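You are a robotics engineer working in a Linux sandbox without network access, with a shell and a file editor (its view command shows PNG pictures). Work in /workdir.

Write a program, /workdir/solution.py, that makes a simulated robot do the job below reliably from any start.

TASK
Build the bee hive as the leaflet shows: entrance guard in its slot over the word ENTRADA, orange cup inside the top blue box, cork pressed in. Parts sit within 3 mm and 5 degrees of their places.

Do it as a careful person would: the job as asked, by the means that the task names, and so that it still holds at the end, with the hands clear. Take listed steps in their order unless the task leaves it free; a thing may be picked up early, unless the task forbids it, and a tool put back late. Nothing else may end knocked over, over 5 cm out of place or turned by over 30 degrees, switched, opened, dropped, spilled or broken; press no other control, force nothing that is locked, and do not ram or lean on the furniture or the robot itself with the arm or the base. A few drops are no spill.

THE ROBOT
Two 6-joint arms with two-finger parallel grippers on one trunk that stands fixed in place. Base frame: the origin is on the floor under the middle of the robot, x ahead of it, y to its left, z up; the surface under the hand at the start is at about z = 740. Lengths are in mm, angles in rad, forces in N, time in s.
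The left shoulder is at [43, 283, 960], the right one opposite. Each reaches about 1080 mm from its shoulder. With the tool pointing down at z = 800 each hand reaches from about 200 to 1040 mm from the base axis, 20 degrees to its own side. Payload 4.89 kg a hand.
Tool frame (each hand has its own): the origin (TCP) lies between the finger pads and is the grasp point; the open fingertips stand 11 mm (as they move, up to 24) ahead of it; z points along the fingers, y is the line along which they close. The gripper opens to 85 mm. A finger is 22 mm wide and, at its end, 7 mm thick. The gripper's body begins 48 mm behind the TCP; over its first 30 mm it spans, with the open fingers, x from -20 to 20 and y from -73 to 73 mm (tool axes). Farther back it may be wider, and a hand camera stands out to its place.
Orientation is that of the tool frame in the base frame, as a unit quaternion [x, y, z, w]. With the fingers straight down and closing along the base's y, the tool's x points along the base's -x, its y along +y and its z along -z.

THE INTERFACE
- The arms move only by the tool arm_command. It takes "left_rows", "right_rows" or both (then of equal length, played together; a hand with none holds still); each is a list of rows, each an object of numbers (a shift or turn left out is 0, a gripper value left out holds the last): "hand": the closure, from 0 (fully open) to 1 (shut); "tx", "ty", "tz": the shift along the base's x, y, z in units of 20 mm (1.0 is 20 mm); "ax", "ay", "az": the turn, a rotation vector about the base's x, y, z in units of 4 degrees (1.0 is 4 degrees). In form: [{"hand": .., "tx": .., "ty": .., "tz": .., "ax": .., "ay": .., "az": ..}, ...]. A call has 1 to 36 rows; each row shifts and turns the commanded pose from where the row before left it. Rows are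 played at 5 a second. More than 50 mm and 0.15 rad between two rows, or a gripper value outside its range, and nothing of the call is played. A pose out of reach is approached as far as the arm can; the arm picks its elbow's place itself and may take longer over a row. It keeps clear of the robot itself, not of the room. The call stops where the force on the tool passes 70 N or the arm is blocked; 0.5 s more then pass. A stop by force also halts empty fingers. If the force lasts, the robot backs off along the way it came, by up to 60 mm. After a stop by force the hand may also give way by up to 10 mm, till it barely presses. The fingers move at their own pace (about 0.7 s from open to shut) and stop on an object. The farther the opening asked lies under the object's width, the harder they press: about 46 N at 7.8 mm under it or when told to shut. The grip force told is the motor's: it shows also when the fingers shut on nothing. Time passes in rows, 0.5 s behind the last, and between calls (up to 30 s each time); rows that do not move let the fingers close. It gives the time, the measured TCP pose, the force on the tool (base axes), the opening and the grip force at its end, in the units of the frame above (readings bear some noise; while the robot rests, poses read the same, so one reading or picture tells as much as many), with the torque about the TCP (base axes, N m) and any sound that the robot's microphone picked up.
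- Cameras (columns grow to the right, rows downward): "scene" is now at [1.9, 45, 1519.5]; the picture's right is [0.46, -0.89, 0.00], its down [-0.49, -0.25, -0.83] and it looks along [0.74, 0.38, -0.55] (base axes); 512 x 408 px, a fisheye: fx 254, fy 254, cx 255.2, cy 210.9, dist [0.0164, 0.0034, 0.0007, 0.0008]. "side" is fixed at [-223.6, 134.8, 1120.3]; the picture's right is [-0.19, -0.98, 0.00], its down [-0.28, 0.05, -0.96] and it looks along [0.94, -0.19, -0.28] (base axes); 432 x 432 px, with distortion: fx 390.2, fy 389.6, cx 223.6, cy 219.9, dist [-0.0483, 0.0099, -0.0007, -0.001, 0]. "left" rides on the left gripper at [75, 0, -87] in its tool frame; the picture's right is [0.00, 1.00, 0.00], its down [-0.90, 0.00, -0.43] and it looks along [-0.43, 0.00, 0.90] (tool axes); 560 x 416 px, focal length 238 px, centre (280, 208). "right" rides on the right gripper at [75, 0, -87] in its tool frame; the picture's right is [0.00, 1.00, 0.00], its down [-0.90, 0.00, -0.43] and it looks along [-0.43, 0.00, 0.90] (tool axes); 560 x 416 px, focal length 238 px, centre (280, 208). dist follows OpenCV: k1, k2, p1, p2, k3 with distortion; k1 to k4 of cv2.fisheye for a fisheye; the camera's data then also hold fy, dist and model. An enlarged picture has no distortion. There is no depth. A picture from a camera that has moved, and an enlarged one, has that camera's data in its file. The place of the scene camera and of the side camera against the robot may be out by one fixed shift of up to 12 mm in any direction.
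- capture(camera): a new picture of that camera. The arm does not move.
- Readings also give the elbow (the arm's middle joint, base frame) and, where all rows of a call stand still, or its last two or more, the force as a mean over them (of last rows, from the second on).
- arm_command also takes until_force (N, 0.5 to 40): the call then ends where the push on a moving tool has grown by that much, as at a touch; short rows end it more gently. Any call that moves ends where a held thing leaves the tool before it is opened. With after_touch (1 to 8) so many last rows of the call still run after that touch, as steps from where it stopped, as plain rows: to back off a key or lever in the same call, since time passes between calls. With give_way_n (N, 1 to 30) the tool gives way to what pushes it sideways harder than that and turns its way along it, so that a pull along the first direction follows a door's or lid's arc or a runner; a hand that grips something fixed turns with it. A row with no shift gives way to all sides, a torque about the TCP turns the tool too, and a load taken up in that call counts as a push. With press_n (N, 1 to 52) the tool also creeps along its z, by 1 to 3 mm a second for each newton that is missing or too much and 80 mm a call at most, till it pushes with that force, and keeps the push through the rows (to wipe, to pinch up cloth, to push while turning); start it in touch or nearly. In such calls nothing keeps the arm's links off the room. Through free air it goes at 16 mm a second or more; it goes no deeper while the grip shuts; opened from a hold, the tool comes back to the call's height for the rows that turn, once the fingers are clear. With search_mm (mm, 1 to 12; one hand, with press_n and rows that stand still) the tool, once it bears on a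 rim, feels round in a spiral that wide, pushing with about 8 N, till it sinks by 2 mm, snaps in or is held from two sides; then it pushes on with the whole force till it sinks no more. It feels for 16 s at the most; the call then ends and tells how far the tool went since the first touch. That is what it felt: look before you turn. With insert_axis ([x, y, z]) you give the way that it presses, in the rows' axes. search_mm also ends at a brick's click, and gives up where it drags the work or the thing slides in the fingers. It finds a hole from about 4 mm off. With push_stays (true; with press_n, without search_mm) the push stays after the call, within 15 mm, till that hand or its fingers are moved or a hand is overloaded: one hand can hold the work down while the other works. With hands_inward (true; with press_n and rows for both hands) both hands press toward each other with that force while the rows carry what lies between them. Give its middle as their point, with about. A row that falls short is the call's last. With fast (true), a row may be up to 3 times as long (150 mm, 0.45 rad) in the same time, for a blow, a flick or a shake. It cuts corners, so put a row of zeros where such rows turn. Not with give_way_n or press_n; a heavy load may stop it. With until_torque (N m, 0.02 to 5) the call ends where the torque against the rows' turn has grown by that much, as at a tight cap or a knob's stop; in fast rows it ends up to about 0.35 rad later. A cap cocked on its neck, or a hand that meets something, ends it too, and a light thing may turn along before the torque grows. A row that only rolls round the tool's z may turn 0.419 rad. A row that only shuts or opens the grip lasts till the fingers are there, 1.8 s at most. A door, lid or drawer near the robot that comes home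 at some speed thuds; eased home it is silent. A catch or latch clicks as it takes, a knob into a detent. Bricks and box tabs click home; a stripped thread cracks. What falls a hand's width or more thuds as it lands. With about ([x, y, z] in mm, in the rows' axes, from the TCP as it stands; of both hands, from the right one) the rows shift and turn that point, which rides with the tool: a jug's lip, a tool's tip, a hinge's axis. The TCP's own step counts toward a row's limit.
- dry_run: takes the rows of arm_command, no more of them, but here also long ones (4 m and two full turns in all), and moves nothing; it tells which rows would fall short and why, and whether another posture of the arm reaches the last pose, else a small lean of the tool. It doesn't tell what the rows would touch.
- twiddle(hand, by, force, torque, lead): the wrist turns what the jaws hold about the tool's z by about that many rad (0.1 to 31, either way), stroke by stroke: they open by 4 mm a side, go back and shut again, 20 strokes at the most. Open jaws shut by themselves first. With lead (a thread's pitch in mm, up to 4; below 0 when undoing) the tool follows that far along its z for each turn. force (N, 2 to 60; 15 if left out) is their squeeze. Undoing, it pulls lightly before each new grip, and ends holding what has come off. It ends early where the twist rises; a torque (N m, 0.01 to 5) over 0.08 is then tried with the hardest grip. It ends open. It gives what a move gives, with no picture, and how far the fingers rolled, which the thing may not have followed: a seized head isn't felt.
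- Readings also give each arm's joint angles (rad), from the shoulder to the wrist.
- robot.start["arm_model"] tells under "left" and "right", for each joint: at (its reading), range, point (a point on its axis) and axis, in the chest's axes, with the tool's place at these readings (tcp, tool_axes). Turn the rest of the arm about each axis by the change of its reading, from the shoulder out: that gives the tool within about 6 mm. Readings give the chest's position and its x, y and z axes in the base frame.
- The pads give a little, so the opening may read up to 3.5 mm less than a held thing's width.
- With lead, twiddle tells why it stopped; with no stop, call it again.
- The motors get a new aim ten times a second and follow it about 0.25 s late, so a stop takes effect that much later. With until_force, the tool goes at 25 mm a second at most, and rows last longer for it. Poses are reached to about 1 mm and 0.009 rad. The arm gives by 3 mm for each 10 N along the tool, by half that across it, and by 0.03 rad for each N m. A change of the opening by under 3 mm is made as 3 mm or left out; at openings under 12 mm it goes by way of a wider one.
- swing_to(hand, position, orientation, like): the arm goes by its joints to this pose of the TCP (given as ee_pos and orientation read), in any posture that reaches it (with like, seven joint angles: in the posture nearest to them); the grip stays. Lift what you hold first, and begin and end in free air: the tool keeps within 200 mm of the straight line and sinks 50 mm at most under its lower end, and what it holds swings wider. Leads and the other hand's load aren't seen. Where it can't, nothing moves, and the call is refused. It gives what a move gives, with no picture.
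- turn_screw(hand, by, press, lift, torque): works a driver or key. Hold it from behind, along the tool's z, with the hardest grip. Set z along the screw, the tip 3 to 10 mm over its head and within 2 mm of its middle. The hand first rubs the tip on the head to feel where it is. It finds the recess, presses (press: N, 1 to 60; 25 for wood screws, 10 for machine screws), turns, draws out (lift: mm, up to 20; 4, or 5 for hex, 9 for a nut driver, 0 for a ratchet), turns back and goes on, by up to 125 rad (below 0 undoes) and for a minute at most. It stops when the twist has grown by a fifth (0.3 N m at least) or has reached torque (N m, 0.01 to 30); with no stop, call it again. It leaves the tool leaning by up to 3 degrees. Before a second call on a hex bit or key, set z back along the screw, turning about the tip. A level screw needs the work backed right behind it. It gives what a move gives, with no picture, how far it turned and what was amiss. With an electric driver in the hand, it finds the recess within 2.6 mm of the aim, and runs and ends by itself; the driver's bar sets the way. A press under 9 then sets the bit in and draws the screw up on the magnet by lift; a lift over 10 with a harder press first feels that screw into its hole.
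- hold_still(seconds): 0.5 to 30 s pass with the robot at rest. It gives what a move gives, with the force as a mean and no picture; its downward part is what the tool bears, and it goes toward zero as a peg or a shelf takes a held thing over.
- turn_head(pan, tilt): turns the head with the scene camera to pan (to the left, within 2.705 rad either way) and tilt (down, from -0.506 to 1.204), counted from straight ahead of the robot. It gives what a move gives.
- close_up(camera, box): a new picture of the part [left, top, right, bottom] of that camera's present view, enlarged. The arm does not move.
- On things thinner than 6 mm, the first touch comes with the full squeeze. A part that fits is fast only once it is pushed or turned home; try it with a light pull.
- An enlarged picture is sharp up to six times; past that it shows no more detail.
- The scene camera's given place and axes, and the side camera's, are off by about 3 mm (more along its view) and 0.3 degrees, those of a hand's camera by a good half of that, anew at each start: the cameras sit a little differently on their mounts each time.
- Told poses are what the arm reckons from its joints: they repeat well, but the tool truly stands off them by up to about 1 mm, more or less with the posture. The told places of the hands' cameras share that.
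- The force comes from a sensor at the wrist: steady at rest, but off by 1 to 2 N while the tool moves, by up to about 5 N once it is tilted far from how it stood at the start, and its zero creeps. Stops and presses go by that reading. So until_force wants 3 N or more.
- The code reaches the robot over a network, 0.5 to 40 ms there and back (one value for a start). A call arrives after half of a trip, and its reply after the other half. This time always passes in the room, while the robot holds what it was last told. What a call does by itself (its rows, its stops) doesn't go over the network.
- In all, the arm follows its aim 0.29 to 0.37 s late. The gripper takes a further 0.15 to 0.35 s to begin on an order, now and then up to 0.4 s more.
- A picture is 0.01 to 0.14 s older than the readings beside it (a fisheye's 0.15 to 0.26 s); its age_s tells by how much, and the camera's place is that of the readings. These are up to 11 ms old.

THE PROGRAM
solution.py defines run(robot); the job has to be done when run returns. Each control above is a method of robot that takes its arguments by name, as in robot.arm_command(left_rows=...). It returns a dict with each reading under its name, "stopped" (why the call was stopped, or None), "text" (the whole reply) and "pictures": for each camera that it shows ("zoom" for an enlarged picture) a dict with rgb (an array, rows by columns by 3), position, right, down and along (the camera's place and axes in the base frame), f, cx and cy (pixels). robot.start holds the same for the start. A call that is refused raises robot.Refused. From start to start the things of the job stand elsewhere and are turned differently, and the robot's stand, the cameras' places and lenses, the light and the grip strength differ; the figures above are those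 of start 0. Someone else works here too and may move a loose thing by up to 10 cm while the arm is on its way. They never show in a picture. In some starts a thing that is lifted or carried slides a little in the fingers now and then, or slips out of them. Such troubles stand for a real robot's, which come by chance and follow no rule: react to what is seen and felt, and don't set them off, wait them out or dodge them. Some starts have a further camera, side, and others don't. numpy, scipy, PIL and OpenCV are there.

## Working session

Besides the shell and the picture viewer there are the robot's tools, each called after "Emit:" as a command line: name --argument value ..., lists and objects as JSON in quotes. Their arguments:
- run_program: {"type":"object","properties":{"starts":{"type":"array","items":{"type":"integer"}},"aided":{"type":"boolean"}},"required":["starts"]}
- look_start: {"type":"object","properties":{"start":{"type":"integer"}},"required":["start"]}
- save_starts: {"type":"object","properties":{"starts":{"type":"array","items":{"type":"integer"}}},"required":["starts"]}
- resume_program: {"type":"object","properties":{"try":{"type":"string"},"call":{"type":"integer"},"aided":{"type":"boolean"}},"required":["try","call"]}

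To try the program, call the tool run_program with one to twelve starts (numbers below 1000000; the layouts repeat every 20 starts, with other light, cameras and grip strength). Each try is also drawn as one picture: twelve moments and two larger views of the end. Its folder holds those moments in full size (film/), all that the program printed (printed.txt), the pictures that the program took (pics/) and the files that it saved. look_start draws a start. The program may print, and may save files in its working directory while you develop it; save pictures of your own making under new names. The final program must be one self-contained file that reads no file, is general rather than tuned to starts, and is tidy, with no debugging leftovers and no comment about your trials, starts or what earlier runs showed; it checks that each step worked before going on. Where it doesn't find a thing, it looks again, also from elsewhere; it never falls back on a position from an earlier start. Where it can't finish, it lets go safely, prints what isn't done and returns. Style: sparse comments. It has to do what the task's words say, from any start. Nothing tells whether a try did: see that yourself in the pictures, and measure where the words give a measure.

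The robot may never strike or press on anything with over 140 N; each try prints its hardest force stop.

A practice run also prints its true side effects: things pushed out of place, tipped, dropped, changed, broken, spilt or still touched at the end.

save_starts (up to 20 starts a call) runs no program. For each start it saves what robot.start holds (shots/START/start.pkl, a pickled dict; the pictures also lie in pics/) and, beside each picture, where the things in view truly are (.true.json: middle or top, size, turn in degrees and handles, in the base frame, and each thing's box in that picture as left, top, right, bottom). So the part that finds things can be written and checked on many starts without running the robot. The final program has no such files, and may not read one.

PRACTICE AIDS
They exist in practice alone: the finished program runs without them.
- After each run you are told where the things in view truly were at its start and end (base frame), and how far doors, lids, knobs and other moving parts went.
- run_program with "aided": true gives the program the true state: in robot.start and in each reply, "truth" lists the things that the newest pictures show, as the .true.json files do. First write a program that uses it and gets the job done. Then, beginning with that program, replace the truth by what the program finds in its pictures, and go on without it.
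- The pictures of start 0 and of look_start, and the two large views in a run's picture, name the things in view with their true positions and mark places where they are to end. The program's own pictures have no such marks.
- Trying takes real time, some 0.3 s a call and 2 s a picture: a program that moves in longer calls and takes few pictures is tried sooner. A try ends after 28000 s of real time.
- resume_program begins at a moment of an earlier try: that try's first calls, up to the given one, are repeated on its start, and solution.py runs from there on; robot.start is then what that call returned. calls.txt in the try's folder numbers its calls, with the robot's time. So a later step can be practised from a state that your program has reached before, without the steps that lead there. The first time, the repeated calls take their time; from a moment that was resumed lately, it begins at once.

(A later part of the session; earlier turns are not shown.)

```bash
cd /workdir && cat src/50_hand.py src/60_world.py src/70_plan.py
```

```text
# ---------------------------------------------------------------- one hand

class Trouble(Exception):
    """A step went wrong in a way that calls for a fresh look."""


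class Hand:
    def __init__(self, robot, readings, name):
        self.robot, self.readings, self.name = robot, readings, name
        self.arm = Arm(readings, name)
        self.lens = {key: value for key, value in readings["pictures"][name].items() if key != "rgb"}
        self.mount = inverse(self.pose) @ camera_pose(self.lens)
        self.correction, self.base = LEVEL, None
        self.park = frame((420, 470 if name == "left" else -470, 1090)) @ DOWN
        self.load, self.hold, self.width, self.snapped = None, None, None, False

    @property
    def pose(self):
        return frame(self.readings[self.name + "_ee_pos"],
                     Rotation.from_quat(self.readings[self.name + "_orientation"]).as_matrix())

    @property
    def force(self):
        return np.array(self.readings[self.name + "_ft_force"])

    @property
    def opening(self):
        return float(np.clip(self.readings[self.name + "_finger_gap"], 0, OPEN))

    def grips(self, width):
        return width - 4 < self.opening < width + 2.5 and self.readings[self.name + "_grip_force"] > 4

    def command(self, rows, **options):
        """Plays rows; tells whether they ran to their end."""
        reply = self.robot.arm_command(**{self.name + "_rows": rows}, **options)
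        self.readings.update(reply)
        self.snapped |= "snap" in str(reply.get("heard"))
        if reply["stopped"] and "as much as was asked" not in reply["stopped"]: trace("STOP", self.name, reply["stopped"][:110], self.force, self.pose[:3, 3], reply["time"])  #D
        return not reply["stopped"]

    def follow(self, poses, step=40.0, **options):
        rows, at = [], self.pose
        for pose in poses:
            distance, angle = difference(at, pose)
            count = max(1, math.ceil(distance / step), math.ceil(angle / 7.5))
            change = np.r_[(pose[:3, 3] - at[:3, 3]) / 20, np.degrees(turn_vector(pose[:3, :3] @ at[:3, :3].T)) / 4]
            rows += [dict(zip(("tx", "ty", "tz", "ax", "ay", "az"), (change / count).tolist()))] * count
            at = pose
        return all(self.command(rows[k:k + 36], **options) for k in range(0, len(rows), 36))

    def rise(self, height, step=12.0):
        return self.follow([shifted(self.pose, height * Z)], step)

    def set_opening(self, opening):
        self.command([{"hand": float(np.clip(1 - opening / OPEN, 0, 1))}] * 3)

    def let_go(self, opening):
        self.set_opening(opening)
        self.load = None

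    def in_the_way(self, tool):
        return moved(tool, np.vstack([pads(self.opening), knuckles(self.opening), HOUSING[:11]]))

    def preview(self, tool):
        """The view that the camera would have, without its picture."""
        view = View(self.lens, spheres=self.in_the_way(tool))
        view.pose = tool @ self.mount @ self.correction
        return view

    def look(self, point=None, radius=None):
        """A picture, enlarged round a point if one is given, and the tool's pose for it."""
        if point is None:
            picture = self.robot.capture(camera=self.name)["pictures"][self.name]
        else:
            view = self.preview(self.pose)
            half = np.minimum(max(radius * view.scale(point), 40) * view.size / view.size[1], view.size / 2)
            middle = np.clip(view.project(point), half, view.size - half)
            box = [round(float(edge)) for edge in (*(middle - half), *(middle + half))]
            picture = self.robot.close_up(camera=self.name, box=box)["pictures"]["zoom"]
        tool = camera_pose(picture) @ inverse(self.mount)
        view = View(picture, self.correction, self.in_the_way(tool))
        view.tool = tool
        if self.load:
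            self.load.pose = tool @ self.hold
        return view


# ---------------------------------------------------------------- what stands where

class Thing:
    def __init__(self, shape):
        self.shape, self.pose = shape, None
        self.placed = self.lost = self.fallen = self.front_seen = False
        self.not_at, self.vetted, self.seen_by = [], LEVEL, None

    @property
    def middle(self):
        return carry(self.pose, self.shape.middle)

    @property
    def top(self):
        return carry(self.pose, self.shape.points)[:, 2].max()


class World:
    def __init__(self):
        self.level = 740.0
        self.things = [Thing(shape) for shape in (YELLOW, GREEN, BLUE, BLUE, LID, BASE, LEAFLET, BLOCK, CUP, CORK, GUARD)]
        self.posts, self.ground, self.brink = [], np.zeros((0, 3)), np.zeros((0, 2))
        self.head_error = np.zeros(3)

    def all(self, shape):
        return [thing for thing in self.things if thing.shape is shape]

    def one(self, shape):
        return self.all(shape)[0]

    @property
    def centre(self):
        """The middle of the work: the base, or the table ahead of the robot till the base is found."""
        base = self.one(BASE)
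        return np.array([750.0, 0, self.level]) if base.pose is None else base.pose[:3, 3]

    def placed(self, *without):
        return [(t.shape, t.pose) for t in self.things if t.pose is not None and t not in without]

    def solids(self, *without):
        return Solids(self.placed(*without))

    def find(self, thing, views):
        """Searches pictures of the whole table for a thing."""
        if thing.shape is LEAFLET:
            thing.pose = find_leaflet(views, self.centre)
            return
        others = self.solids(thing)
        rise = 2 if self.head_error.any() else 5
        fits = [fit for view in views for fallen in {False, thing.fallen}
                for fit in search(view, thing.shape, others, self.level, self.centre, 640, rise, 2, fallen)
                if all(np.linalg.norm(fit.pose[:3, 3] - spot) > 30 for spot in thing.not_at)]
        fit = max(fits, key=lambda f: f.merit * f.colour, default=None)
        thing.front_seen = bool(fit) and fit.rails > 5
        trace("find", thing.shape.name, fit)  #D
        thing.pose = fit and fit.pose

    def move_base(self, pose):
        """Takes a better measure of the base; the first one also shows the error of the head camera."""
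        base = self.one(BASE)
        if not self.head_error.any():
            self.head_error = pose[:3, 3] - base.pose[:3, 3]
            for thing in self.things:
                if thing.pose is not None:
                    thing.pose = self.on_table(thing.shape, shifted(thing.pose, self.head_error * [1, 1, thing.shape is not LEAFLET]))
        base.pose = pose

    def on_table(self, shape, pose):
        rest = max(shape.rests, key=lambda r: r[2, :3] @ pose[2, :3])
        return shifted(pose, Z * (self.level + rest[2, 3] - pose[2, 3]))

    def slack(self, shape, pose):
        """How far off a pose may be: more where the thing does not simply lie on the table."""
        tilt = min(angle_between(rest[2, :3], pose[2, :3]) for rest in shape.rests)
        return flat_slack(0.8) if tilt < 2 and abs(shape.lowest(pose) - self.level) < 3.5 else FREE_SLACK / 2

    def inland(self, point):
        """How far a point is from the table's edge and from unknown things."""
        return np.linalg.norm(self.brink - point[:2], axis=1).min(initial=500)

    def map_table(self, views):
        """Notes where the table is free, and where something unknown stands on it."""
        cell, offsets = 10.0, np.arange(-700, 701, 10.0)
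        base = self.one(BASE).pose[:3, 3]
        points = np.dstack([*np.meshgrid(base[0] + offsets, base[1] + offsets), np.full((len(offsets),) * 2, self.level)])
        bare, seen = np.zeros((2, *points.shape[:2]), bool)
        for view in views:
            colours = sample(view.colours, view.project(points))
            bare |= view.in_frame(points) & (np.linalg.norm(colours[..., :2], axis=2) < 0.11) & (colours[..., 2] > -0.7)
            seen |= view.in_frame(points)
        known, solids = np.zeros_like(bare), self.solids()
        for row, line in zip(known, points):
            row[:] = solids.hide(line + Z, views[0].eye, 7.0)

        def morph(mask, operation, size):
            disc = cv2.getStructuringElement(cv2.MORPH_ELLIPSE, (2 * round(size / cell / 2) + 1,) * 2)
            return cv2.morphologyEx(mask.astype(np.uint8), operation, disc) > 0

        free = morph(bare | known, cv2.MORPH_OPEN, 20)
        unknown = morph(morph(free, cv2.MORPH_CLOSE, 140) & seen & ~free, cv2.MORPH_OPEN, 20)
        self.posts = [(POST, frame(point)) for point in points[::2, ::2][unknown[::2, ::2]]]
        free = morph(free, cv2.MORPH_CLOSE, 20) & ~unknown
        self.brink = points[morph(free, cv2.MORPH_DILATE, 20) & ~free][:, :2]
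        self.ground = points[::3, ::3][morph(free, cv2.MORPH_ERODE, 100)[::3, ::3]]


# ---------------------------------------------------------------- grasps

class Grasp:
    """The tool in a part's frame, given by the point between the shut fingertips."""

    def __init__(self, tips, rotation, width, opening, squeeze, cost=0.0):
        self.pose = frame(tips) @ rotation @ frame(-Z * fingertip(width))
        self.width, self.opening, self.squeeze, self.cost = width, opening, squeeze, cost


def corner_dip(tilt):
    return 11 * abs(math.sin(math.radians(tilt)))


def wall_grasps(shape):
    for quarter, flip, tilt in itertools.product(range(4), (0, 180), (0, -12, 12, -24, 24, -36, 36, -48, 48)):
        side = turn(Z, 90 * quarter)
        tips = carry(side, (0, -(OUTER + INNER) / 2, shape.height - 25 + corner_dip(tilt)))
        yield Grasp(tips, side @ turn(Z, flip) @ DOWN @ turn(Y, tilt), OUTER - INNER, 40, 0)


def cleat_grasps():
    for x, flip, tilt in itertools.product((-44, 44), (90, -90), (0, -10, 10, -20, 20, -35, 35, -50, 50)):
        yield Grasp((x, 0, 24.5 + corner_dip(tilt)), turn(Z, flip) @ DOWN @ turn(Y, tilt), 16, 38, 0)


def round_grasps(height, past, width, squeeze):
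    for yaw, tilt in itertools.product(range(0, 360, 15), (0, 15, 30, 45, 60, 90, 120, 135, 150, 180)):
        for sign in (1, -1) if 0 < tilt < 180 else (1,):
            rotation = turn(Z, yaw) @ DOWN @ turn(Y, sign * tilt)
            reach = past if tilt % 90 == 0 else past - 0.55 * corner_dip(min(tilt % 90, 45))
            yield Grasp(height * Z + reach * rotation[:3, 2], rotation, width, width + 15, squeeze)


def guard_grasps():
    for flip, tilt in itertools.product((90, -90), (-20, -10, 0, 10, 19, 28, 38, 50)):
        yield Grasp((0, -2.5, 30.5), turn(X, -tilt) @ turn(Z, flip) @ DOWN, 40, 56, 36, 0.8 * (flip > 0))
    for flip, tilt in itertools.product((90, -90), (-32, -42)):
        yield Grasp((0, 0.3 - corner_dip(90 + tilt), 33), turn(X, -tilt) @ turn(Z, flip) @ DOWN, 40, 54, 36, 2)
    for flip, quarter, tilt in itertools.product((90, -90), range(4), (70, 90, 110)):
        rotation = turn(Y, 90 * quarter) @ turn(X, -tilt) @ turn(Z, flip) @ DOWN
        width = 44 if quarter % 2 else 40
        yield Grasp(22 * Z + 4 * rotation[:3, 2], rotation, width, width + 14, width - 4, 3)
    for flip, corner in itertools.product((0, 180), (45, 135, 225, 315)):
        rotation = turn(Y, corner) @ turn(Z, flip) @ DOWN
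        yield Grasp(22 * Z - 14 * rotation[:3, 2], rotation, 4, 20, 0, 3)


def own_room(shape, grasp):
    spheres = np.vstack([pads(grasp.opening), knuckles(grasp.opening), HOUSING, CAMERA])
    return own_solids(shape).gaps(moved(grasp.pose, spheres)).min()


GRASPS = {shape: [grasp for grasp in grasps if own_room(shape, grasp) > 2] for shape, grasps in (
    (YELLOW, wall_grasps(YELLOW)), (GREEN, wall_grasps(GREEN)), (BLUE, wall_grasps(BLUE)), (LID, cleat_grasps()),
    (CUP, round_grasps(16, 7, 36, 33)), (CORK, round_grasps(18.5, 6, 24, 16)), (GUARD, guard_grasps()))}


# ---------------------------------------------------------------- planning

LOOSE_HEIGHT = 62.0


def body(opening, cache={}):
    """The gripper's spheres with their safety margins, and the room that each would like beyond."""
    opening = round(opening)
    if opening not in cache:
        groups = ((pads(opening), 1, 6), (knuckles(opening), 3, 14), (HOUSING, 6, 25), (CAMERA, 6, 25))
        cache[opening] = (np.vstack([spheres + [0, 0, 0, margin] for spheres, margin, _ in groups]),
                          np.concatenate([np.full(len(spheres), wish) for spheres, _, wish in groups]))
    return cache[opening]


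def laden(hand):
    """The spheres of a gripper and its load."""
    own = body(hand.opening)[0]
    return np.vstack([own, balls(carry(hand.hold, hand.load.shape.points[::2]), 3)]) if hand.load else own


def lean(pose):
    return angle_between(pose[:3, 2], -Z)


class Plan:
    def __init__(self, cost, hand, grasp, goal, drop):
        self.cost, self.hand, self.grasp, self.goal, self.drop = cost, hand, grasp, goal, drop
        self.later = None


class Planner:
    """Judges poses and paths of a hand among the given things."""

    def __init__(self, world, placed):
        self.level, self.solids = world.level, Solids(placed)
        self.unknown, self.inland = Solids(world.posts), world.inland

    def gaps(self, spheres):
        return np.minimum(self.solids.gaps(spheres), spheres[:, 2] - spheres[:, 3] - self.level)

    @staticmethod
    def spheres(hand, angles, own):
        pose, links = hand.arm.place(angles)
        return np.vstack([moved(pose, own), links + [0, 0, 0, 12]])

    def strain(self, hand, pose, opening):
        """How awkward a pose is; infinite where it is out of reach or touches something."""
        angles, spare = hand.arm.solve(pose)
        if spare < 3 or lean(pose) > 62:
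            return np.inf
        own, wish = body(opening)
        spheres = self.spheres(hand, angles, own)
        gaps = self.gaps(spheres)
        if gaps.min() < 0:
            return np.inf
        cramped = 1 - min(1.0, (gaps[:len(own)] / wish).min(), gaps[len(own):].min() / 40)
        unknown = max(0.0, 1 - self.unknown.gaps(spheres, 30).min() / 30)
        return (3 * cramped ** 2 + 3 * min(unknown, 2) ** 2 + 2 * max(0, 1 - spare / 60) ** 2 + (lean(pose) / 35) ** 2
                + (angles[0] / 1.2) ** 2 + (angles[5] / 3) ** 2 / 2 + max(0, 1 - (hand.arm.roll_limit - abs(angles[5])) / 0.5))

    def line(self, hand, a, b, own):
        """Gaps of each sphere at steps along a straight move, or None out of reach."""
        count = max(1, math.ceil(difference(a, b)[0] / 14))
        solved = [hand.arm.solve(between(a, b, k / count)) for k in range(count + 1)]
        if min(spare for _, spare in solved[1:]) < 2:
            return None
        return self.gaps(np.vstack([self.spheres(hand, angles, own) for angles, _ in solved])).reshape(count + 1, -1)

    def can_rise(self, hand, pose, opening, height):
        gaps = self.line(hand, pose, shifted(pose, height * Z), body(opening)[0])
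        return gaps is not None and gaps.min() >= 0

    def hover(self, thing, grasp):
        """The pose over a grasp from which the thing is looked at."""
        pose = thing.pose @ grasp.pose
        lowest = carry(pose, pads(grasp.opening)[:, :3])[:, 2].min() - 4
        return shifted(pose, Z * (max(thing.top + 18, self.level + LOOSE_HEIGHT + 6) - lowest))

    def transfer(self, hands, thing, goals, most_drop=0.0, rise=45.0):
        """The best hand, grasp and goal for moving a thing."""
        options, known = [], {}
        for hand, grasp in itertools.product(hands, GRASPS[thing.shape]):
            cost = grasp.cost + self.strain(hand, thing.pose @ grasp.pose, grasp.opening)
            for goal in goals if cost < np.inf else ():
                pose = goal @ grasp.pose
                key = hand, np.rint(pose[:3] * [50, 50, 50, 2] + 0.01).astype(int).tobytes()
                if key not in known:
                    known[key] = self.release(hand, pose, grasp, most_drop)
                if known[key][0] < np.inf:
                    options.append(Plan(cost + known[key][0], hand, grasp, goal, known[key][1]))
        for plan in sorted(options, key=lambda p: p.cost)[:200]:
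            pick, opening = thing.pose @ plan.grasp.pose, plan.grasp.opening
            height = (self.hover(thing, plan.grasp) - pick)[2, 3]
            if (self.can_rise(plan.hand, pick, opening, height)
                    and self.can_rise(plan.hand, shifted(plan.goal @ plan.grasp.pose, plan.drop * Z), opening, rise)):
                return plan
        return None

    def release(self, hand, pose, grasp, most_drop):
        """The lowest height over a pose, up to most_drop, at which the hand has room, with its strain."""
        if not most_drop:
            return self.strain(hand, pose, grasp.opening), 0.0
        strain = self.strain(hand, shifted(pose, (most_drop + 4) * Z), grasp.opening)
        for drop in np.arange(0, most_drop + 0.1) if strain < np.inf else ():
            if all(self.strain(hand, shifted(pose, drop * Z), w) < np.inf for w in (grasp.width, grasp.opening)):
                return strain + (drop / 16) ** 2, drop
        return np.inf, 0.0

    def exits(self, hand, pose, own):
        """Poses over this one that a straight move reaches, with the way's length."""
        inward = unit((hand.arm.root - pose[:3, 3]) * [1, 1, 0])
        found = [(0.0, pose)]
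        for rise in (25, 55, 100, 160, 230, 310):
            for pull in (0, 0.25 * rise, 0.6 * rise, 1.2 * rise):
                via = shifted(pose, rise * Z + pull * inward)
                gaps = self.line(hand, pose, via, own)
                if gaps is not None and (gaps >= np.minimum(gaps[0] - 1.5, 0)).all():
                    found.append((rise + pull, via))
                    break
        return found

    def route(self, hand, goal):
        """Legs of a free path, each a list of poses; high enough to pass over any loose part."""
        own, start = laden(hand), hand.pose
        pairs = sorted(itertools.product(self.exits(hand, start, own), self.exits(hand, goal, own)),
                       key=lambda pair: pair[0][0] + pair[1][0])
        for wary, room in ((True, 14), (True, 4), (False, 4)):
            for (out, a), (back, b) in pairs:
                first, last = hand.arm.solve(a)[0], hand.arm.solve(b)[0]
                count = max(1, math.ceil(np.abs((last - first) * [1000, 900, 700, 350, 350, 150]).max() / 20))
                path = np.linspace(first, last, count + 1)
                if all(self.is_free(hand, path[k::4], own, room, wary) for k in range(min(4, len(path)))):
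                    sweep = [hand.arm.place(angles)[0] for angles in path[2:-1:2]] + [b]
                    return [[a]] * bool(out) + [sweep] + [[goal]] * bool(back)
        return None

    def beside(self, hand, goal):
        """Poses that lead from low beside a high goal up and across to it."""
        own, shape, ways = laden(hand), hand.load.shape, [(np.inf, [goal])]
        sink = moved(goal, own)[:, 2].min() - self.level - LOOSE_HEIGHT - 10
        for yaw, distance in itertools.product(range(0, 360, 30), range(90, 220, 30)) if sink > 30 else ():
            high = shifted(goal, distance * turn(Z, yaw)[:3, 0])
            low = shifted(high, -sink * Z)
            up = self.line(hand, high, low, own)
            if up is not None and up.min() > 12 and self.unknown.gaps(moved(low, own)).min() > 5:
                across = self.line(hand, goal, high, own)
                if across is not None and across.min() > 4:
                    under = np.r_[carry(low @ hand.hold, shape.middle)[:2], self.level + 20]
                    hazard = 4 * max(0, (270 if shape.round else 150) - self.inland(under))
                    hazard -= 2 * self.solids.gaps(balls(under, shape.radius), 20)[0]
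                    ways.append((2 * distance + hazard + difference(hand.pose, low)[0], [low, high, goal]))
        return min(ways, key=lambda way: way[0])[1]

    def is_free(self, hand, path, own, room, wary):
        spheres = np.vstack([self.spheres(hand, angles, own) for angles in path])
        return ((spheres[:, 2] - spheres[:, 3]).min() > self.level + LOOSE_HEIGHT - 2
                and self.solids.gaps(spheres, room + 1).min() > room
                and not (wary and self.unknown.gaps(spheres, room + 1).min() < room))

    def vantages(self, hands, thing, others, rotations=None, distances=(1.0,)):
        """Poses from which a hand camera sees a thing well, the best first."""
        reach = 60 + 0.8 * thing.shape.radius
        found = []
        for hand in hands:
            spots = [(35, 0, reach * distance) for distance in distances]
            if hand.load:
                spots = itertools.product((20, 65, 110), (0, -70, 70, -130, 130), (reach * 0.75, reach * 1.1, reach * 1.5))
            turns = rotations or [turn(Z, yaw) @ turn(Y, -tilt) @ DOWN
                                  for yaw in range(0, 360, 30) for tilt in (0, 20, 40)]
            for rotation, spot in itertools.product(turns, spots):
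                pose = frame(thing.middle) @ frame(rotation=rotation[:3, :3]) @ frame(-np.array(spot))
                strain = self.strain(hand, pose, hand.opening)
                solids = Solids(others + ([(hand.load.shape, pose @ hand.hold)] if hand.load else []))
                if strain == np.inf or (hand.load and self.gaps(balls(
                        carry(pose @ hand.hold, hand.load.shape.points), 20)).min() < 0):
                    continue
                view = hand.preview(pose)
                in_sight = view.edges(thing.shape, thing.pose, solids)[4]
                distance = np.linalg.norm(view.eye - thing.middle)
                turned = difference(pose, rotations[0])[1] if rotations else 0
                found.append((0.5 * strain + 6 * (1 - in_sight) + distance / 100 + turned / 30, hand, pose))
        return [(hand, pose) for _, hand, pose in sorted(found, key=lambda f: f[0])]
```

```bash
cd /workdir && sed -n 1,330p src/80_job.py
```

```text
# ---------------------------------------------------------------- the job

EASY, TRIES = 3.5, 6
HELD_SLACK = np.array([5, 0.6, 5, 1.5, 6, 1.5])
NUDGES = ((0, 0), (0, 0.9), (1.1, 0), (-1.1, 0), (0, -1.1), (0, 1.9), (1.6, 1.6), (-1.6, 1.6), (-1.6, -1.6), (1.6, -1.6))


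class Step:
    """A part, the thing that takes it, its place there, and how far over that place it is last measured."""

    def __init__(self, thing, parent, place, over, most_drop=0.0):
        self.thing, self.parent, self.place = thing, parent, frame(place)
        self.over, self.most_drop, self.tries = over, most_drop, 0


def misfit(shape, pose, goal):
    """How far a part is from a place, in mm and in degrees, whichever of its twins is nearest."""
    distance = np.linalg.norm(carry(pose, shape.middle) - carry(goal, shape.middle))
    if shape.round:
        return distance, angle_between(pose[:3, 2], goal[:3, 2])
    return distance, min(difference(pose, goal @ twin)[1] for twin in shape.twins)


class Job:
    def __init__(self, robot):
        self.robot, self.readings = robot, dict(robot.start)
        self.hands = [Hand(robot, self.readings, name) for name in HANDS]
        self.world, self.brown, self.current = World(), {}, None
        self.base = self.world.one(BASE)
        yellow, green, lid = (self.world.one(shape) for shape in (YELLOW, GREEN, LID))
        blue, top_blue = self.world.all(BLUE)
        self.steps = [Step(yellow, self.base, (0, 0, 24), 13),
                      Step(self.world.one(GUARD), yellow, (0, -64.6, 12), 46, 18),
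                      Step(green, yellow, (0, 0.6, 45), 14),
                      Step(blue, green, (0, 0, 45), 13),
                      Step(top_blue, blue, (0, 0, 35), 13),
                      Step(self.world.one(CUP), top_blue, (0, 0, 5), 13),
                      Step(lid, top_blue, (0, 0, 35), 13),
                      Step(self.world.one(CORK), lid, (0, 0, 13), 15)]

    # ------------------------------------------------------------ moving

    def planner(self, *without):
        return Planner(self.world, self.world.placed(*without))

    def travel(self, hand, goal):
        for other in self.hands:
            if other is not hand and goal is not hand.park:
                self.park(other)
        legs = self.planner(hand.load).route(hand, goal)
        if legs is None:
            raise Trouble("no free path")
        if not all(hand.follow(leg) for leg in legs):
            raise Trouble("stopped on the way")
        if difference(hand.pose, goal)[0] > 6:
            raise Trouble("the hand fell short")

    def bring(self, hand, goal):
        """Carries the load low over the table, and lifts it only beside the hive."""
        way = self.planner(hand.load).beside(hand, goal)
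        self.travel(hand, way[0])
        if not hand.follow(way[1:]):
            raise Trouble("stopped on the way")

    def park(self, hand):
        if difference(hand.pose, hand.park)[0] > 10:
            self.travel(hand, hand.park)

    def visit(self, vantages):
        """Goes to the first of some vantages that a path leads to."""
        for hand, pose in vantages[:8]:
            if self.planner(hand.load).route(hand, pose) is not None:
                self.travel(hand, pose)
                return hand
        raise Trouble("no place to look from")

    # ------------------------------------------------------------ seeing

    def balanced(self, camera, view):
        if camera not in self.brown:
            self.brown[camera] = view.table_colour(self.world.centre)
        return view.balance(self.brown[camera])

    def look(self, hand, point=None, radius=None):
        return self.balanced(hand.name, hand.look(point, radius))

    def head_views(self, pans, tilt):
        views = []
        for pan in pans:
            self.readings.update(self.robot.turn_head(pan=pan, tilt=tilt))
            picture = self.robot.close_up(camera="scene", box=[166, 121, 346, 301])["pictures"]["zoom"]
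            correction = frame(camera_pose(picture)[:3, :3].T @ self.world.head_error)
            views.append(self.balanced("scene", View(picture, correction)))
        return views

    def survey(self, things):
        for hand in self.hands:
            self.park(hand)
        views = []
        for pans, tilt in (((0, 0.42, -0.42), 0.78), ((0.2, 0.75, -0.2, -0.75), 0.9)):
            views += self.head_views(pans, tilt)
            for thing in things:
                if thing.pose is None:
                    self.world.find(thing, views)
            if all(thing.pose is not None for thing in things):
                break
        return views

    def sightings(self, view, thing, span, guess=None):
        """Fits of a loose thing in a picture, round its place or round a guess, the best first."""
        shape, others, level = thing.shape, self.world.solids(thing), self.world.level
        fits = [best_reading(view, refine(view, shape, pose, others, self.world.slack(shape, pose), reach), others)
                for pose, reach in ([(thing.pose, 12)] if guess is None else [(thing.pose, 4), (guess, 4)])]
        distance, angle = misfit(shape, fits[0].pose, thing.pose)
        fits[0].expected = not thing.lost and distance < 3 and angle < 8
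        if guess is not None or not fits[0].certain:
            middle = carry(thing.pose if guess is None else guess, shape.middle)
            fits += search(view, shape, others, level, middle, span)
            if thing.fallen and not any(fit.certain for fit in fits):
                fits += search(view, shape, others, level, middle, span, fallen=True)
        fits.sort(key=lambda f: -f.merit)
        trace("spot", shape.name, fits[0], thing.pose, view=view)  #D
        return fits

    def accept(self, view, thing, fit):
        thing.front_seen = fit.rails > 5 or (thing.front_seen and difference(thing.pose, fit.pose)[1] < 30)
        slack = self.world.slack(thing.shape, fit.pose)
        thing.pose = refine(view, thing.shape, fit.pose, self.world.solids(thing), slack, 2).pose

    def examine(self, hand, thing, span):
        """Finds a thing in a wide picture; a small one is then told for certain in an enlarged one."""
        wide, tried = self.look(hand), []
        for fit in self.sightings(wide, thing, span):
            view, middle = wide, carry(fit.pose, thing.shape.middle)
            if thing.shape.small:
                if len(tried) > 2 or not wide.in_frame(middle) or any(np.linalg.norm(middle - spot) < 20 for spot in tried):
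                    continue
                tried.append(middle)
                view = self.look(hand, middle, 65)
                fit = self.sightings(view, thing, 0, fit.pose)[0]
            if fit.sure:
                self.accept(view, thing, fit)
                thing.lost = False
                self.review(wide, thing)
                return True
        thing.lost = True
        return False

    def review(self, view, *without):
        """Keeps up with the other loose things that a picture shows."""
        for thing in self.world.things:
            if thing.placed or thing.shape in (BASE, LEAFLET) or thing in without or thing.pose is None:
                continue
            in_sight = view.edges(thing.shape, thing.pose, self.world.solids(thing))[4]
            if in_sight > 0.8 and view.scale(thing.middle) > 0.65:
                fit = self.sightings(view, thing, 120)[0]
                moved_off = np.linalg.norm(carry(fit.pose, thing.shape.middle) - thing.middle) > 10
                if fit.certain and (moved_off or not thing.shape.small):
                    self.accept(view, thing, fit)
                    thing.lost = thing.shape.small

    def measure_fixed(self, view, thing, reach=5):
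        fit = refine(view, thing.shape, thing.pose, self.world.solids(thing), np.array([4, 4, 1.5, 0.15, 0.15, 3]), reach)
        trace("fixed", thing.shape.name, fit, thing.pose, view=view)  #D
        if fit.sure:
            thing.pose = fit.pose
        return fit.sure

    def measure_parent(self, step, plan):
        """Measures what takes a part with the hand that will bring it, held much as it will be then."""
        hand, parent = plan.hand, step.parent
        turns = [plan.goal @ plan.grasp.pose @ turn(X, a) @ turn(Y, b) for a, b in itertools.product((0, -18, 18), repeat=2)]
        self.visit(self.planner().vantages([hand], parent, self.world.placed(parent), turns, (0.6, 0.9)))
        if not self.measure_fixed(self.look(hand, parent.middle, 115), parent, 8):
            parent.placed, parent.lost = False, True
            raise Trouble(f"the {parent.shape.name} is not where it was")
        parent.seen_by = hand

    def calibrate(self, hand):
        """Finds how a hand's camera sits on its mount, from several views of the base."""
        planner, others, seen = self.planner(), self.world.placed(self.base), []
        ahead = heading(self.base.middle - hand.arm.root)
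        for yaw, distance in ((0, 1.8), (0, 0.8), (-75, 0.8), (75, 0.8)):
            turns = [turn(Z, ahead + yaw + more) @ turn(Y, -tilt) @ turn(X, side) @ DOWN
                     for more in (0, -15, 15) for tilt, side in ((0, 0), (15, 0), (0, 15), (0, -15))]
            vantages = planner.vantages([hand], self.base, others, turns, (distance,))
            if vantages:
                self.visit(vantages)
                view = self.look(hand, self.base.middle, 125) if seen else self.look(hand)
                fit = Fit(view, BASE, frame(self.base.pose[:3, 3]) @ turn(Z, heading(self.base.pose[:3, 0])), Solids(others))
                if not seen:
                    fit = match_near(view, BASE, np.r_[self.base.pose[:2, 3], self.world.level], Solids(others), 40, rise=3) or fit
                fit = refine(view, BASE, fit.pose, Solids(others), np.array([5, 5, 5, 0.05, 0.05, 2]), 6)
                trace("calibrate", hand.name, fit, self.base.pose, view=view)  #D
                if fit.sure:
                    seen.append((view.pose, inverse(view.pose) @ fit.pose))
                    self.world.move_base(fit.pose)
        if not seen:
            raise Trouble("the base is not where it seemed to be")

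        def unpack(v):
            return frame(v[:3], spin(v[3:6])), frame(v[6:9]) @ turn(Z, v[9])

        def residuals(v):
            correction, base = unpack(v)
            errors = [inverse(base) @ camera @ correction @ found for camera, found in seen]
            return np.concatenate([np.r_[e[:3, 3] / 0.35, turn_vector(e[:3, :3]) / (0.01, 0.01, 0.003)] for e in errors]
                                  + [v[:3] / (1.5, 1.5, 2.5), v[3:6] / 0.003, [(v[8] - self.world.level) / 0.5]])

        guess = np.r_[np.zeros(6), self.base.pose[:3, 3], heading(self.base.pose[:3, 0])]
        answer = least_squares(residuals, guess)
        hand.correction, base = unpack(answer.x)
        trace("camera", hand.name, answer.x[:3], np.degrees(answer.x[3:6]), answer.x[6:], "cost", answer.cost)  #D
        self.world.move_base(base)
        self.base.seen_by, hand.base = hand, base

    def seek(self, thing):
        """Looks for a thing that is not where it was thought to be: nearby, from the head, then all over."""
        if thing.pose is not None and self.look_round(thing, 3):
            return
        thing.not_at = []
        for _ in range(3):
            thing.pose = None
            self.survey([thing])
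            if thing.pose is not None:
                thing.not_at.append(thing.pose[:3, 3])
                if self.look_round(thing, 2):
                    return
            thing.fallen = True
        for across, along in itertools.product((0, 230, -230, 430, -430), (-110, 110)):
            thing.pose = frame(carry(self.base.pose, (across, along, 0)))
            if self.look_round(thing, 1):
                return
        thing.pose = None
        raise Trouble("it is nowhere to be seen")

    def look_round(self, thing, count):
        distance = 210 / (60 + 0.8 * thing.shape.radius)
        vantages = self.planner(thing).vantages(self.hands, thing, self.world.placed(thing), distances=(distance,))
        for _ in range(count):
            try:
                hand = self.visit(vantages)
            except Trouble:
                return False
            if self.examine(hand, thing, 200) and (thing.front_seen or thing.shape is not YELLOW):
                return True
            vantages = [(h, pose) for h, pose in vantages if angle_between(pose[:3, 0], hand.pose[:3, 0]) > 70]
        return False

    def measure_held(self, hand):
        """Measures how the load sits in the fingers; gives the picture."""
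        thing, shape = hand.load, hand.load.shape
        if not hand.grips(hand.width):
            raise Trouble("it has left the fingers")
        view = self.look(hand, carry(hand.pose @ hand.hold, shape.middle), max(60, 1.2 * shape.radius))
        others, axes = self.world.solids(thing), view.tool[:3, :3]
        fit = refine(view, shape, thing.pose, others, HELD_SLACK, 4, axes)
        if not fit.crisp:
            pivot = frame(Z * (fingertip(hand.width) - 7))
            starts = [view.tool @ frame((x, 0, z)) @ pivot @ turn(Y, angle) @ inverse(pivot) @ hand.hold
                      for x in (-6, 0, 6) for z in (0, 6) for angle in (-30, -15, 0, 15, 30)]
            fits = [refine(view, shape, start, others, HELD_SLACK, 7, axes) for start in starts]
            fit = max([fit] + fits, key=lambda f: f.evidence + 3 * (f is fit))
        trace("held", shape.name, fit, thing.pose, view=view, axes=axes)  #D
        if fit.edge < 0.6:
            raise Trouble("it cannot be made out in the fingers")
        thing.pose, hand.hold = fit.pose, inverse(view.tool) @ fit.pose
        return view

    # ------------------------------------------------------------ choosing

    def ideal(self, step, base):
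        """A part's place if everything under it sat exactly in the middle."""
        below = next((s for s in self.steps if s.thing is step.parent), None)
        return (self.ideal(below, base) if below else base) @ frame(step.place[:3, 3] * [1, step.thing.shape is GUARD, 1])

    def goal(self, step):
        if not step.parent.placed and step.parent is not self.base:
            return self.ideal(step, self.base.pose)
        parent = min((step.parent.pose @ twin for twin in step.parent.shape.twins),
                     key=lambda pose: difference(pose, self.base.pose)[1])
        goal = parent @ step.place
        if step.thing.shape in (BLUE, LID):
            off = inverse(goal) @ self.ideal(step, step.parent.seen_by.base)
            goal = goal @ frame(np.clip(off[:3, 3], -0.8, 0.8) * [1, 1, 0]) @ turn(Z, np.clip(heading(off[:3, 0]), -0.6, 0.6))
        return goal

    def plan_step(self, step, planner):
        goals = [self.goal(step) @ twin for twin in step.thing.shape.twins]
        return planner.transfer(self.hands, step.thing, goals, step.most_drop, step.over + 6)

    def planner_at(self, step):
        """A planner for the room as it will be when a step's turn comes."""
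        before = [s for s in self.steps[:self.steps.index(step)] if not s.thing.placed]
        return Planner(self.world, self.world.placed(step.thing, *[s.thing for s in before])
                       + [(s.thing.shape, self.ideal(s, self.base.pose)) for s in before])

    def free_spots(self, thing):
        """Places on the table with room round them and in easy reach, the best first."""
        ground, radius = self.world.ground, thing.shape.radius
        room = self.world.solids(thing).gaps(balls(ground + 10 * Z, radius), 80)
        hive = np.linalg.norm(ground - self.base.pose[:3, 3], axis=1)
        inland = np.array([self.world.inland(point) for point in ground])
        reach = np.min([np.linalg.norm((ground - hand.arm.root)[:, :2], axis=1) for hand in self.hands], 0)
        cost = -room / 25 + np.abs(reach - 600) / 150 + np.maximum(0, 220 - hive) / 40 + np.maximum(0, hive - 350) / 100
        cost += np.maximum(0, 130 - inland) / 50
        spots = []
        for k in np.argsort(cost):
            if room[k] > 12 and hive[k] < 520 and all(np.linalg.norm(ground[k] - spot) > 75 for spot in spots):
                spots.append(ground[k])
        return spots[:20]

    def plan_staging(self, step, rest):
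        """A move to a free spot of the table, and a way of resting there, from which the step is easier."""
        thing, shape, start = step.thing, step.thing.shape, step.thing.pose
        now, then, plans = self.planner(thing), self.planner_at(step), []

        def poses(spot, rest):
            yaws = [0] if shape.round and rest is shape.rests[0] else range(0, 360, 30)
            return [frame(spot) @ turn(Z, yaw) @ rest for yaw in yaws]

        for count, spot in enumerate(self.free_spots(thing)):
            movable = False
            for staged in poses(spot, rest):
                plan = now.transfer(self.hands, thing, [staged @ twin for twin in shape.twins], rise=70)
                if plan:
                    movable, thing.pose = True, staged
                    later = self.plan_step(step, then)
```

```bash
cd /workdir && sed -n 331,650p src/80_job.py; cat src/90_debug.py
```

```text
                    if later is None and rest is not shape.rests[0]:
                        later = now.transfer(self.hands, thing, poses(spot, shape.rests[0]), rise=70)
                    thing.pose = start
                    if later:
                        plan.later = later.cost
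                        plans.append(plan)
            if any(plan.later < 1.5 + 0.5 * count for plan in plans) or (count > 3 and not movable and not plans):
                break
        return min(plans, key=lambda plan: plan.cost + 2 * plan.later, default=None)

    def choose(self, step):
        """The plan for a step's part: straight to its place, or first to a better spot."""
        shape = step.thing.shape
        plan = self.plan_step(step, self.planner_at(step))
        if plan and plan.cost < EASY and not (shape.round and lean(plan.goal @ plan.grasp.pose) > 20):
            return plan
        for rest in shape.rests:
            staging = self.plan_staging(step, rest)
            if staging and (plan is None or staging.later < plan.cost - 1):
                return staging
            if plan:
                break
        return plan

    # ------------------------------------------------------------ handling

    def pick(self, step):
        thing = step.thing
        for count in range(5):
            if thing.pose is None or thing.lost or (thing.shape is YELLOW and not thing.front_seen):
                self.seek(thing)
            plan = self.choose(step)
            trace("plan", thing.shape.name, plan, thing.pose)  #D
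            if plan is None:
                thing.lost = True
                raise Trouble("no way to take it")
            if plan.later is None and step is not self.current:
                return None
            hand, grasp, expected = plan.hand, plan.grasp, thing.pose
            if plan.later is None and step.parent.seen_by is not hand:
                self.measure_parent(step, plan)
            self.travel(hand, self.planner(thing).hover(thing, grasp))
            hand.set_opening(grasp.opening)
            if not self.examine(hand, thing, 150):
                continue
            distance, angle = difference(thing.pose, expected)
            planner = self.planner(thing)
            if distance > 15 or angle > 10 or planner.strain(hand, thing.pose @ grasp.pose, grasp.opening) == np.inf:
                continue
            hand.follow([planner.hover(thing, grasp)], 10)
            if self.take(hand, thing, grasp, trusting=count > 2):
                return plan
        raise Trouble("it could not be taken")

    def take(self, hand, thing, grasp, trusting):
        """From over a part: feels down, checks that it is still there, grips and lifts it."""
        hover, expected = hand.pose, thing.pose
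        if hand.follow([thing.pose @ grasp.pose], 4, until_force=5):
            view = self.look(hand, thing.middle, max(45, 1.2 * thing.shape.radius))
            fit = refine(view, thing.shape, thing.pose, self.world.solids(thing), self.world.slack(thing.shape, thing.pose), 4)
            trace("between", thing.shape.name, fit, thing.pose, view=view)  #D
            confirmed = (fit.good or fit.crisp) and misfit(thing.shape, fit.pose, expected)[0] < 5
            if confirmed or trusting:
                thing.pose = fit.pose if confirmed else expected
                hand.set_opening(grasp.squeeze)
                trace("grip", hand.opening, hand.readings[hand.name + "_grip_force"], hand.force)  #D
                if hand.grips(grasp.width):
                    hand.load, hand.width = thing, grasp.width
                    hand.hold = inverse(view.tool) @ thing.pose
                    hand.hold[1, 3] -= (hand.hold @ grasp.pose)[1, 3]
                    thing.placed = thing.fallen = hand.snapped = False
                    if not hand.rise(20, 5):
                        raise Trouble("it did not come up")
                    self.measure_held(hand)
                    return True
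                hand.set_opening(grasp.opening)
        hand.follow([hover], 12)
        return False

    def lower(self, hand, seat, force=6.0):
        """Feels down towards a pose; gives how high over it the hand was stopped."""
        hand.follow([shifted(seat, -4 * Z)], 1.3, until_force=force)
        trace("lower", hand.pose[:3, 3] - seat[:3, 3], hand.force, hand.readings[hand.name + "_wrist_torque"])  #D
        return hand.pose[2, 3] - seat[2, 3]

    def release(self, hand, opening, pose):
        thing = hand.load
        hand.let_go(opening)
        thing.pose = pose
        lowest = carry(hand.pose, pads(opening)[:, :3])[:, 2].min()
        hand.rise(max(thing.top + 22, self.world.level + LOOSE_HEIGHT + 10, lowest) - lowest, 8)

    def put_down(self, hand, goal, opening):
        self.travel(hand, shifted(goal, (LOOSE_HEIGHT + 10) * Z) @ inverse(hand.hold))
        self.review(self.look(hand), hand.load)
        self.measure_held(hand)
        seat = goal @ inverse(hand.hold)
        if not hand.follow([shifted(seat, 7 * Z)], 4, until_force=4) or self.lower(hand, seat, 3) > 5:
            hand.rise(LOOSE_HEIGHT)
            raise Trouble("something is in the way on the table")
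        self.release(hand, opening, goal)

    def insert(self, hand, step, plan):
        """Carries the load over its place, measures both, and feels it in."""
        thing = step.thing
        twin = inverse(self.goal(step)) @ plan.goal
        twin = min(thing.shape.twins, key=lambda t: difference(t, twin)[1])

        def seat(nudge=(0, 0)):
            return self.goal(step) @ frame((*nudge, 0)) @ twin @ inverse(hand.hold)

        self.bring(hand, shifted(seat(), (step.over + 16) * Z))
        for nudge in NUDGES:
            for _ in range(4):
                if not hand.follow([shifted(seat(nudge), step.over * Z)], 3, until_force=8):
                    hand.rise(8, 3)
                hold = hand.hold
                view = self.measure_held(hand)
                if thing.shape.small:
                    self.measure_fixed(view, step.parent, 2)
                distance, angle = misfit(thing.shape, hand.hold, hold)
                if distance < 1 and angle < 1.5:
                    break
            if thing.shape is GUARD:
                seated = self.slide_guard(hand, step, seat(nudge), plan.grasp)
            else:
                hand.follow([shifted(seat(nudge), (step.over - 2) * Z)], 2)
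                height = self.lower(hand, seat(nudge))
                seated = self.push_cork_in(hand, seat(nudge), height) if thing.shape is CORK else height < 2.0
            if seated:
                self.release(hand, plan.grasp.opening, self.goal(step) @ twin)
                return
            hand.follow([shifted(hand.pose, (seat()[2, 3] + step.over - hand.pose[2, 3]) * Z)], 3)
        raise Trouble("it does not go in")

    def slide_guard(self, hand, step, seat, grasp):
        """Brings the guard's lower edge to the wall and slides it down the wall into the rails."""
        goal = self.goal(step)
        tipped = goal @ turn(X, 2) @ inverse(goal) @ seat
        strain, drop = self.planner(step.thing).release(hand, tipped, grasp, step.most_drop + 2)
        if strain == np.inf:
            raise Trouble("the fingers hold it too low")
        way = [shifted(tipped, goal[:3, :3] @ (0, y, z)) for y, z in ((-2, step.over - 2), (-2, 31), (0.8, 29.5), (0.8, drop))]
        hand.follow(way[:3], 2, until_force=6) and hand.follow(way[3:], 1.3, until_force=5)
        trace("guard", drop, hand.pose[:3, 3] - way[3][:3, 3], hand.force)  #D
        return hand.pose[2, 3] - seat[2, 3] < min(drop + 3, 21)

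    def push_cork_in(self, hand, seat, height):
        if height > 9.3:
            return False
        hand.command([{"tz": 0.0}] * 12, press_n=25, insert_axis=[0, 0, -1])
        trace("cork", hand.pose[:3, 3] - seat[:3, 3], hand.force, "heard" in hand.readings["text"])  #D
        return hand.pose[2, 3] - seat[2, 3] < 7

    def press(self, step):
        """Pushes a part home from above with the shut fingertips."""
        thing = step.thing
        forces = (20, 36, 46, 52) if thing.shape is CORK else (12,)
        top, planner = carry(thing.pose, thing.shape.height * Z), self.planner(thing)
        poses = [(hand, frame(top) @ turn(Z, yaw) @ turn(Y, -tilt) @ DOWN @ frame(-Z * fingertip(0)))
                 for hand in self.hands for yaw in range(0, 360, 15) for tilt in (0, 6, 12)]
        hand, pose = min(poses, key=lambda p: planner.strain(p[0], shifted(p[1], 4 * Z), 0) + lean(p[1]) / 6
                         + difference(p[0].pose, p[1])[0] / 300 + difference(p[0].pose, p[1])[1] / 200)
        self.travel(hand, shifted(pose, 28 * Z))
        hand.set_opening(0)
        hand.follow([shifted(pose, 8 * Z)], 4, until_force=6)
        self.lower(hand, pose, 4)
        for push in forces:
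            hand.command([{"tz": 0.0}] * 10, press_n=push, push_stays=True)
        trace("press", hand.pose[:3, 3] - pose[:3, 3], hand.force, "heard" in hand.readings["text"])  #D
        hand.follow([shifted(pose, 35 * Z)], 5)
        hand.set_opening(60)
        return hand

    def check(self, hand, step):
        """Looks whether a part sits in its place, and again from other sides if it seems not to."""
        thing, shape, small = step.thing, step.thing.shape, step.thing.shape.small
        others, expected, thing.lost = self.world.solids(thing), thing.pose, True
        slack = np.array([1.2, 1.2, 4, 2, 2, 3] if small else [3, 3, 4, 2, 2, 3])
        vantages = self.planner().vantages([hand], thing, self.world.placed(thing), distances=(0.9, 1.3))
        for count in range(3):
            if count or hand.preview(hand.pose).edges(shape, expected, others)[4] < 0.6:
                self.visit(vantages)
            view = self.look(hand, thing.middle, max(70, 1.3 * shape.radius))
            fit = refine(view, shape, expected, others, slack, 6)
            trace("check", shape.name, fit, self.goal(step), view=view, axes=self.goal(step)[:3, :3])  #D
            if fit.sure or fit.crisp:
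                thing.pose, thing.seen_by, thing.lost = fit.pose, hand, False
                distance, angle = misfit(shape, fit.pose, self.goal(step))
                thing.placed = distance < 2.3 and angle < (4 if small else 1.5)
            if thing.placed:
                thing.pose = frame(fit.pose[:3, 3]) @ turn(Z, heading(fit.pose[:3, 0]))
                break
            vantages = [(h, pose) for h, pose in vantages if angle_between(pose[:3, 0], hand.pose[:3, 0]) > 40]
        thing.fallen = not thing.placed
        if thing.placed and shape is CORK and not any(hand.snapped for hand in self.hands):
            thing.placed = False
            raise Trouble("it has not snapped home")

    # ------------------------------------------------------------ the whole

    def is_seated(self, step):
        """Whether a part is down in its place, though perhaps not quite home."""
        thing = step.thing
        if thing.pose is None or thing.lost or not (step.parent.placed or step.parent is self.base):
            return False
        off = carry(inverse(self.goal(step)), thing.middle) - thing.shape.middle
        angle = misfit(thing.shape, thing.pose, self.goal(step))[1]
        if thing.shape in (GUARD, CORK):
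            return math.hypot(*off[:2]) < 2.5 and off[2] < (20 if thing.shape is GUARD else 8) and angle < 12
        return np.linalg.norm(off) < 2.3 and angle < (4 if thing.shape.small else 1.5)

    def move_part(self, step):
        """Takes a step's part and sets it in its place, or on a better spot of the table."""
        thing = step.thing
        if thing.pose is None or thing.lost:
            self.seek(thing)
        if self.is_seated(step) and (thing.shape is not GUARD or step.tries % 3):
            hand = self.press(step) if thing.shape in (GUARD, CORK) else step.parent.seen_by
        else:
            plan = self.pick(step)
            if plan is None:
                return
            if plan.later is not None:
                self.put_down(plan.hand, plan.goal, plan.grasp.opening)
                return
            self.insert(plan.hand, step, plan)
            hand = self.press(step) if thing.shape is CORK else plan.hand
        self.check(hand, step)

    def recover(self):
        """Frees the hands after trouble."""
        for hand in self.hands:
            thing = hand.load
            if thing and hand.grips(hand.width):
                try:
                    self.lay_aside(hand)
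                except Trouble:
                    hand.follow([shifted(hand.pose, Z * (self.world.level - hand.pose[2, 3]))], 4, until_force=4)
            if hand.load:
                pose = hand.pose @ hand.hold
                fall = self.world.solids(thing).sink(carry(pose, thing.shape.points), self.world.level).min()
                self.release(hand, hand.width + 15, shifted(pose, -fall * Z))
                thing.lost = thing.fallen = True

    def lay_aside(self, hand):
        thing, opening = hand.load, hand.width + 15
        planner = self.planner(thing)
        goals = [frame(spot) @ turn(Z, yaw) @ rest @ twin for spot in self.free_spots(thing)[:8]
                 for yaw in range(0, 360, 30) for rest in thing.shape.rests for twin in thing.shape.twins]
        strains = [planner.strain(hand, goal @ inverse(hand.hold), opening) for goal in goals]
        if min(strains, default=np.inf) == np.inf:
            raise Trouble("no place to lay it")
        self.put_down(hand, goals[np.argmin(strains)], opening)

    def attempt(self, step):
        try:
            self.move_part(step)
        except (Trouble, self.robot.Refused) as trouble:
            print(f"{step.thing.shape.name}: {trouble}")
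            trace("TROUBLE", step.thing.shape.name, trouble)  #D
            self.recover()

    def prepare(self):
        for hand in self.hands:
            hand.follow([hand.park])
        views = self.survey(self.world.things)
        if self.base.pose is None:
            raise Trouble("the base is nowhere to be seen")
        self.world.map_table(views)
        for hand in self.hands:
            self.calibrate(hand)
        for thing in self.world.things:
            thing.lost = thing.shape.small

    def look_ahead(self):
        """Fetches small parts out of corners that the growing hive would shut off."""
        for step in self.steps[self.steps.index(self.current) + 1:]:
            thing = step.thing
            if thing.shape.small and not thing.placed and thing.vetted is not thing.pose:
                self.attempt(step)
                thing.vetted = thing.pose

    def build(self):
        self.prepare()
        while self.to_do():
            step = self.current = self.to_do()[0]
            if step.tries == TRIES:
                raise Trouble(f"the {step.thing.shape.name} could not be put in its place")
            step.tries += 1
            self.look_ahead()
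            self.attempt(step)
            if step.thing.placed:
                print(f"{step.thing.shape.name}: in its place")

    def to_do(self):
        return [step for step in self.steps if not step.thing.placed]

    def withdraw(self):
        self.recover()
        for hand in self.hands:
            try:
                self.park(hand)
            except Trouble:
                hand.rise(60)


def run(robot):
    job = Job(robot)
    try:
        job.build()
    except (Trouble, robot.Refused) as trouble:
        print("Stopped:", trouble)
    finally:
        job.withdraw()
    if job.to_do():
        print("Not done:", ", ".join(step.thing.shape.name for step in job.to_do()))


import pickle as _pk, time as _time
_N, _VIEWS = [0], []
_T0 = _time.process_time()


def trace(*args, view=None, axes=None):
    out, fit = [], None
    for a in args:
        if isinstance(a, Fit):
            fit = a
            out.append(f"[{np.round(a.pose[:3, 3], 1).tolist()} yaw {heading(a.pose[:3, 0]):.1f} tilt {angle_between(a.pose[:3, 2], Z):.1f} e{a.edge:.2f} c{a.colour:.2f} s{a.in_sight:.2f} m{a.merit:.0f}" + (f" r{a.rails:.0f}]" if a.shape is YELLOW else "]"))
        elif isinstance(a, Plan):
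            g = a.grasp.pose
            out.append(f"[{a.hand.name} cost {a.cost:.1f} later {a.later} drop {a.drop} place lean {lean(a.goal @ g):.0f} cam {heading((a.goal @ g)[:3, 0]):.0f} at {np.round(a.goal[:3, 3]).tolist()}]")
            plan = a
        elif isinstance(a, np.ndarray) and a.shape == (4, 4):
            if fit is not None:
                R = np.eye(3) if axes is None else axes
                d = R.T @ (carry(fit.pose, fit.shape.middle) - carry(a, fit.shape.middle))
                w = R.T @ np.degrees(turn_vector(fit.pose[:3, :3] @ a[:3, :3].T))
                out.append(f"d{np.round(d, 1).tolist()} w{np.round(w, 1).tolist()}")
            else:
                out.append(f"from {np.round(a[:3, 3]).tolist()}" + (f" lean {lean(a @ plan.grasp.pose):.0f}" if args[0] == "plan" and args[2] else ""))
        elif isinstance(a, (np.ndarray, list)):
            out.append(str(np.round(np.array(a, float), 2).tolist()))
        elif isinstance(a, float):
            out.append(f"{a:.2f}")
        else:
            out.append(str(a))
    tag = ""
    if view is not None and fit is not None:
        v = view
        _VIEWS.append((args[0], fit.shape.name, dict(pose=v.pose, f=v.f, centre=v.centre, spheres=v.spheres, brown=v.brown, rgb=v.rgb, tool=getattr(v, "tool", None)), fit.pose))
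    if view is not None and fit is not None and _SAVE:
        _N[0] += 1
        tag = f"#{_N[0]} "
        im = np.clip(view.image, 0, 255).astype(np.uint8)
        for u in view.edges(fit.shape, fit.pose, Solids([]))[1]:
            cv2.circle(im, tuple(int(k * 8) for k in u), 7, (255, 0, 255), -1, cv2.LINE_AA, 3)
        cv2.putText(im, f"{_N[0]} {args[0]} {args[1]}", (3, 30), 0, 0.5, (255, 255, 0), 1)
        cv2.imwrite(f"f{_N[0]:03d}.jpg", im[..., ::-1])
    line = f"{tag}" + " ".join(out)
    if _SAVE:
        with open("trace.txt", "a") as f:
            f.write(f"c{_CALLS[0]} {_time.process_time() - _T0:.0f}s {line}\n")
    elif _LOUD:
        print(line)


_SAVE, _LOUD, _CALLS = False, False, [0]
_run = run


class _Spy:
    def __init__(self, robot):
        self._r, self.start, self.Refused, self.log = robot, robot.start, robot.Refused, [("start", {}, robot.start)]

    def __getattr__(self, name):
        def call(**k):
            _CALLS[0] += 1
            r = getattr(self._r, name)(**k)
            self.log.append((name, k, r if len(self.log) < 14 else {a: b for a, b in r.items() if a != "pictures"}))
            return r
        return call


def run(robot):
    global _SAVE
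    _SAVE = True
    spy = _Spy(robot)
    try:
        _run(spy)
    finally:
        _pk.dump(spy.log, open("log.pkl", "wb"))
        _pk.dump(_VIEWS, open("views.pkl", "wb"))
        import resource
        trace("peak MB", resource.getrusage(0).ru_maxrss // 1024)


# practice only: let go of parts on purpose, to exercise the recovery
_DROPS = {}
_bring, _follow = Job.bring, Hand.follow


def _test_bring(self, hand, goal):
    if "random" in _DROPS:
        rng = np.random.default_rng(int(self.robot.start["pictures"]["left"]["rgb"].sum()))
        share, high = _DROPS.pop("random")
        for s in (YELLOW, GUARD, GREEN, BLUE, CUP, LID, CORK):
            if rng.random() < share:
                _DROPS[s.name] = [float(rng.uniform(0.4, 2)) if rng.random() < high else -float(rng.uniform(0.2, 1))]
    todo = _DROPS.get(hand.load.shape.name)
    if todo:
        where = todo.pop(0)
        way = self.planner(hand.load).beside(hand, goal)
        if where < 0 or len(way) == 1:
            legs = self.planner(hand.load).route(hand, way[0])
            poses = [p for leg in legs for p in leg]
            hand.follow(poses[:max(1, round(len(poses) * (-where if where < 0 else 0.5 + where / 4)))])
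        else:
            self.travel(hand, way[0])
            hand.follow([between(way[0], way[1], where)] if where <= 1 else [way[1], between(way[1], way[2], where - 1)])
        hand.set_opening(hand.width + 5)
        trace("DROP", hand.load.shape.name, where, carry(hand.pose @ hand.hold, hand.load.shape.middle))
        raise Trouble("let go on purpose")
    _bring(self, hand, goal)


Job.bring = _test_bring
```

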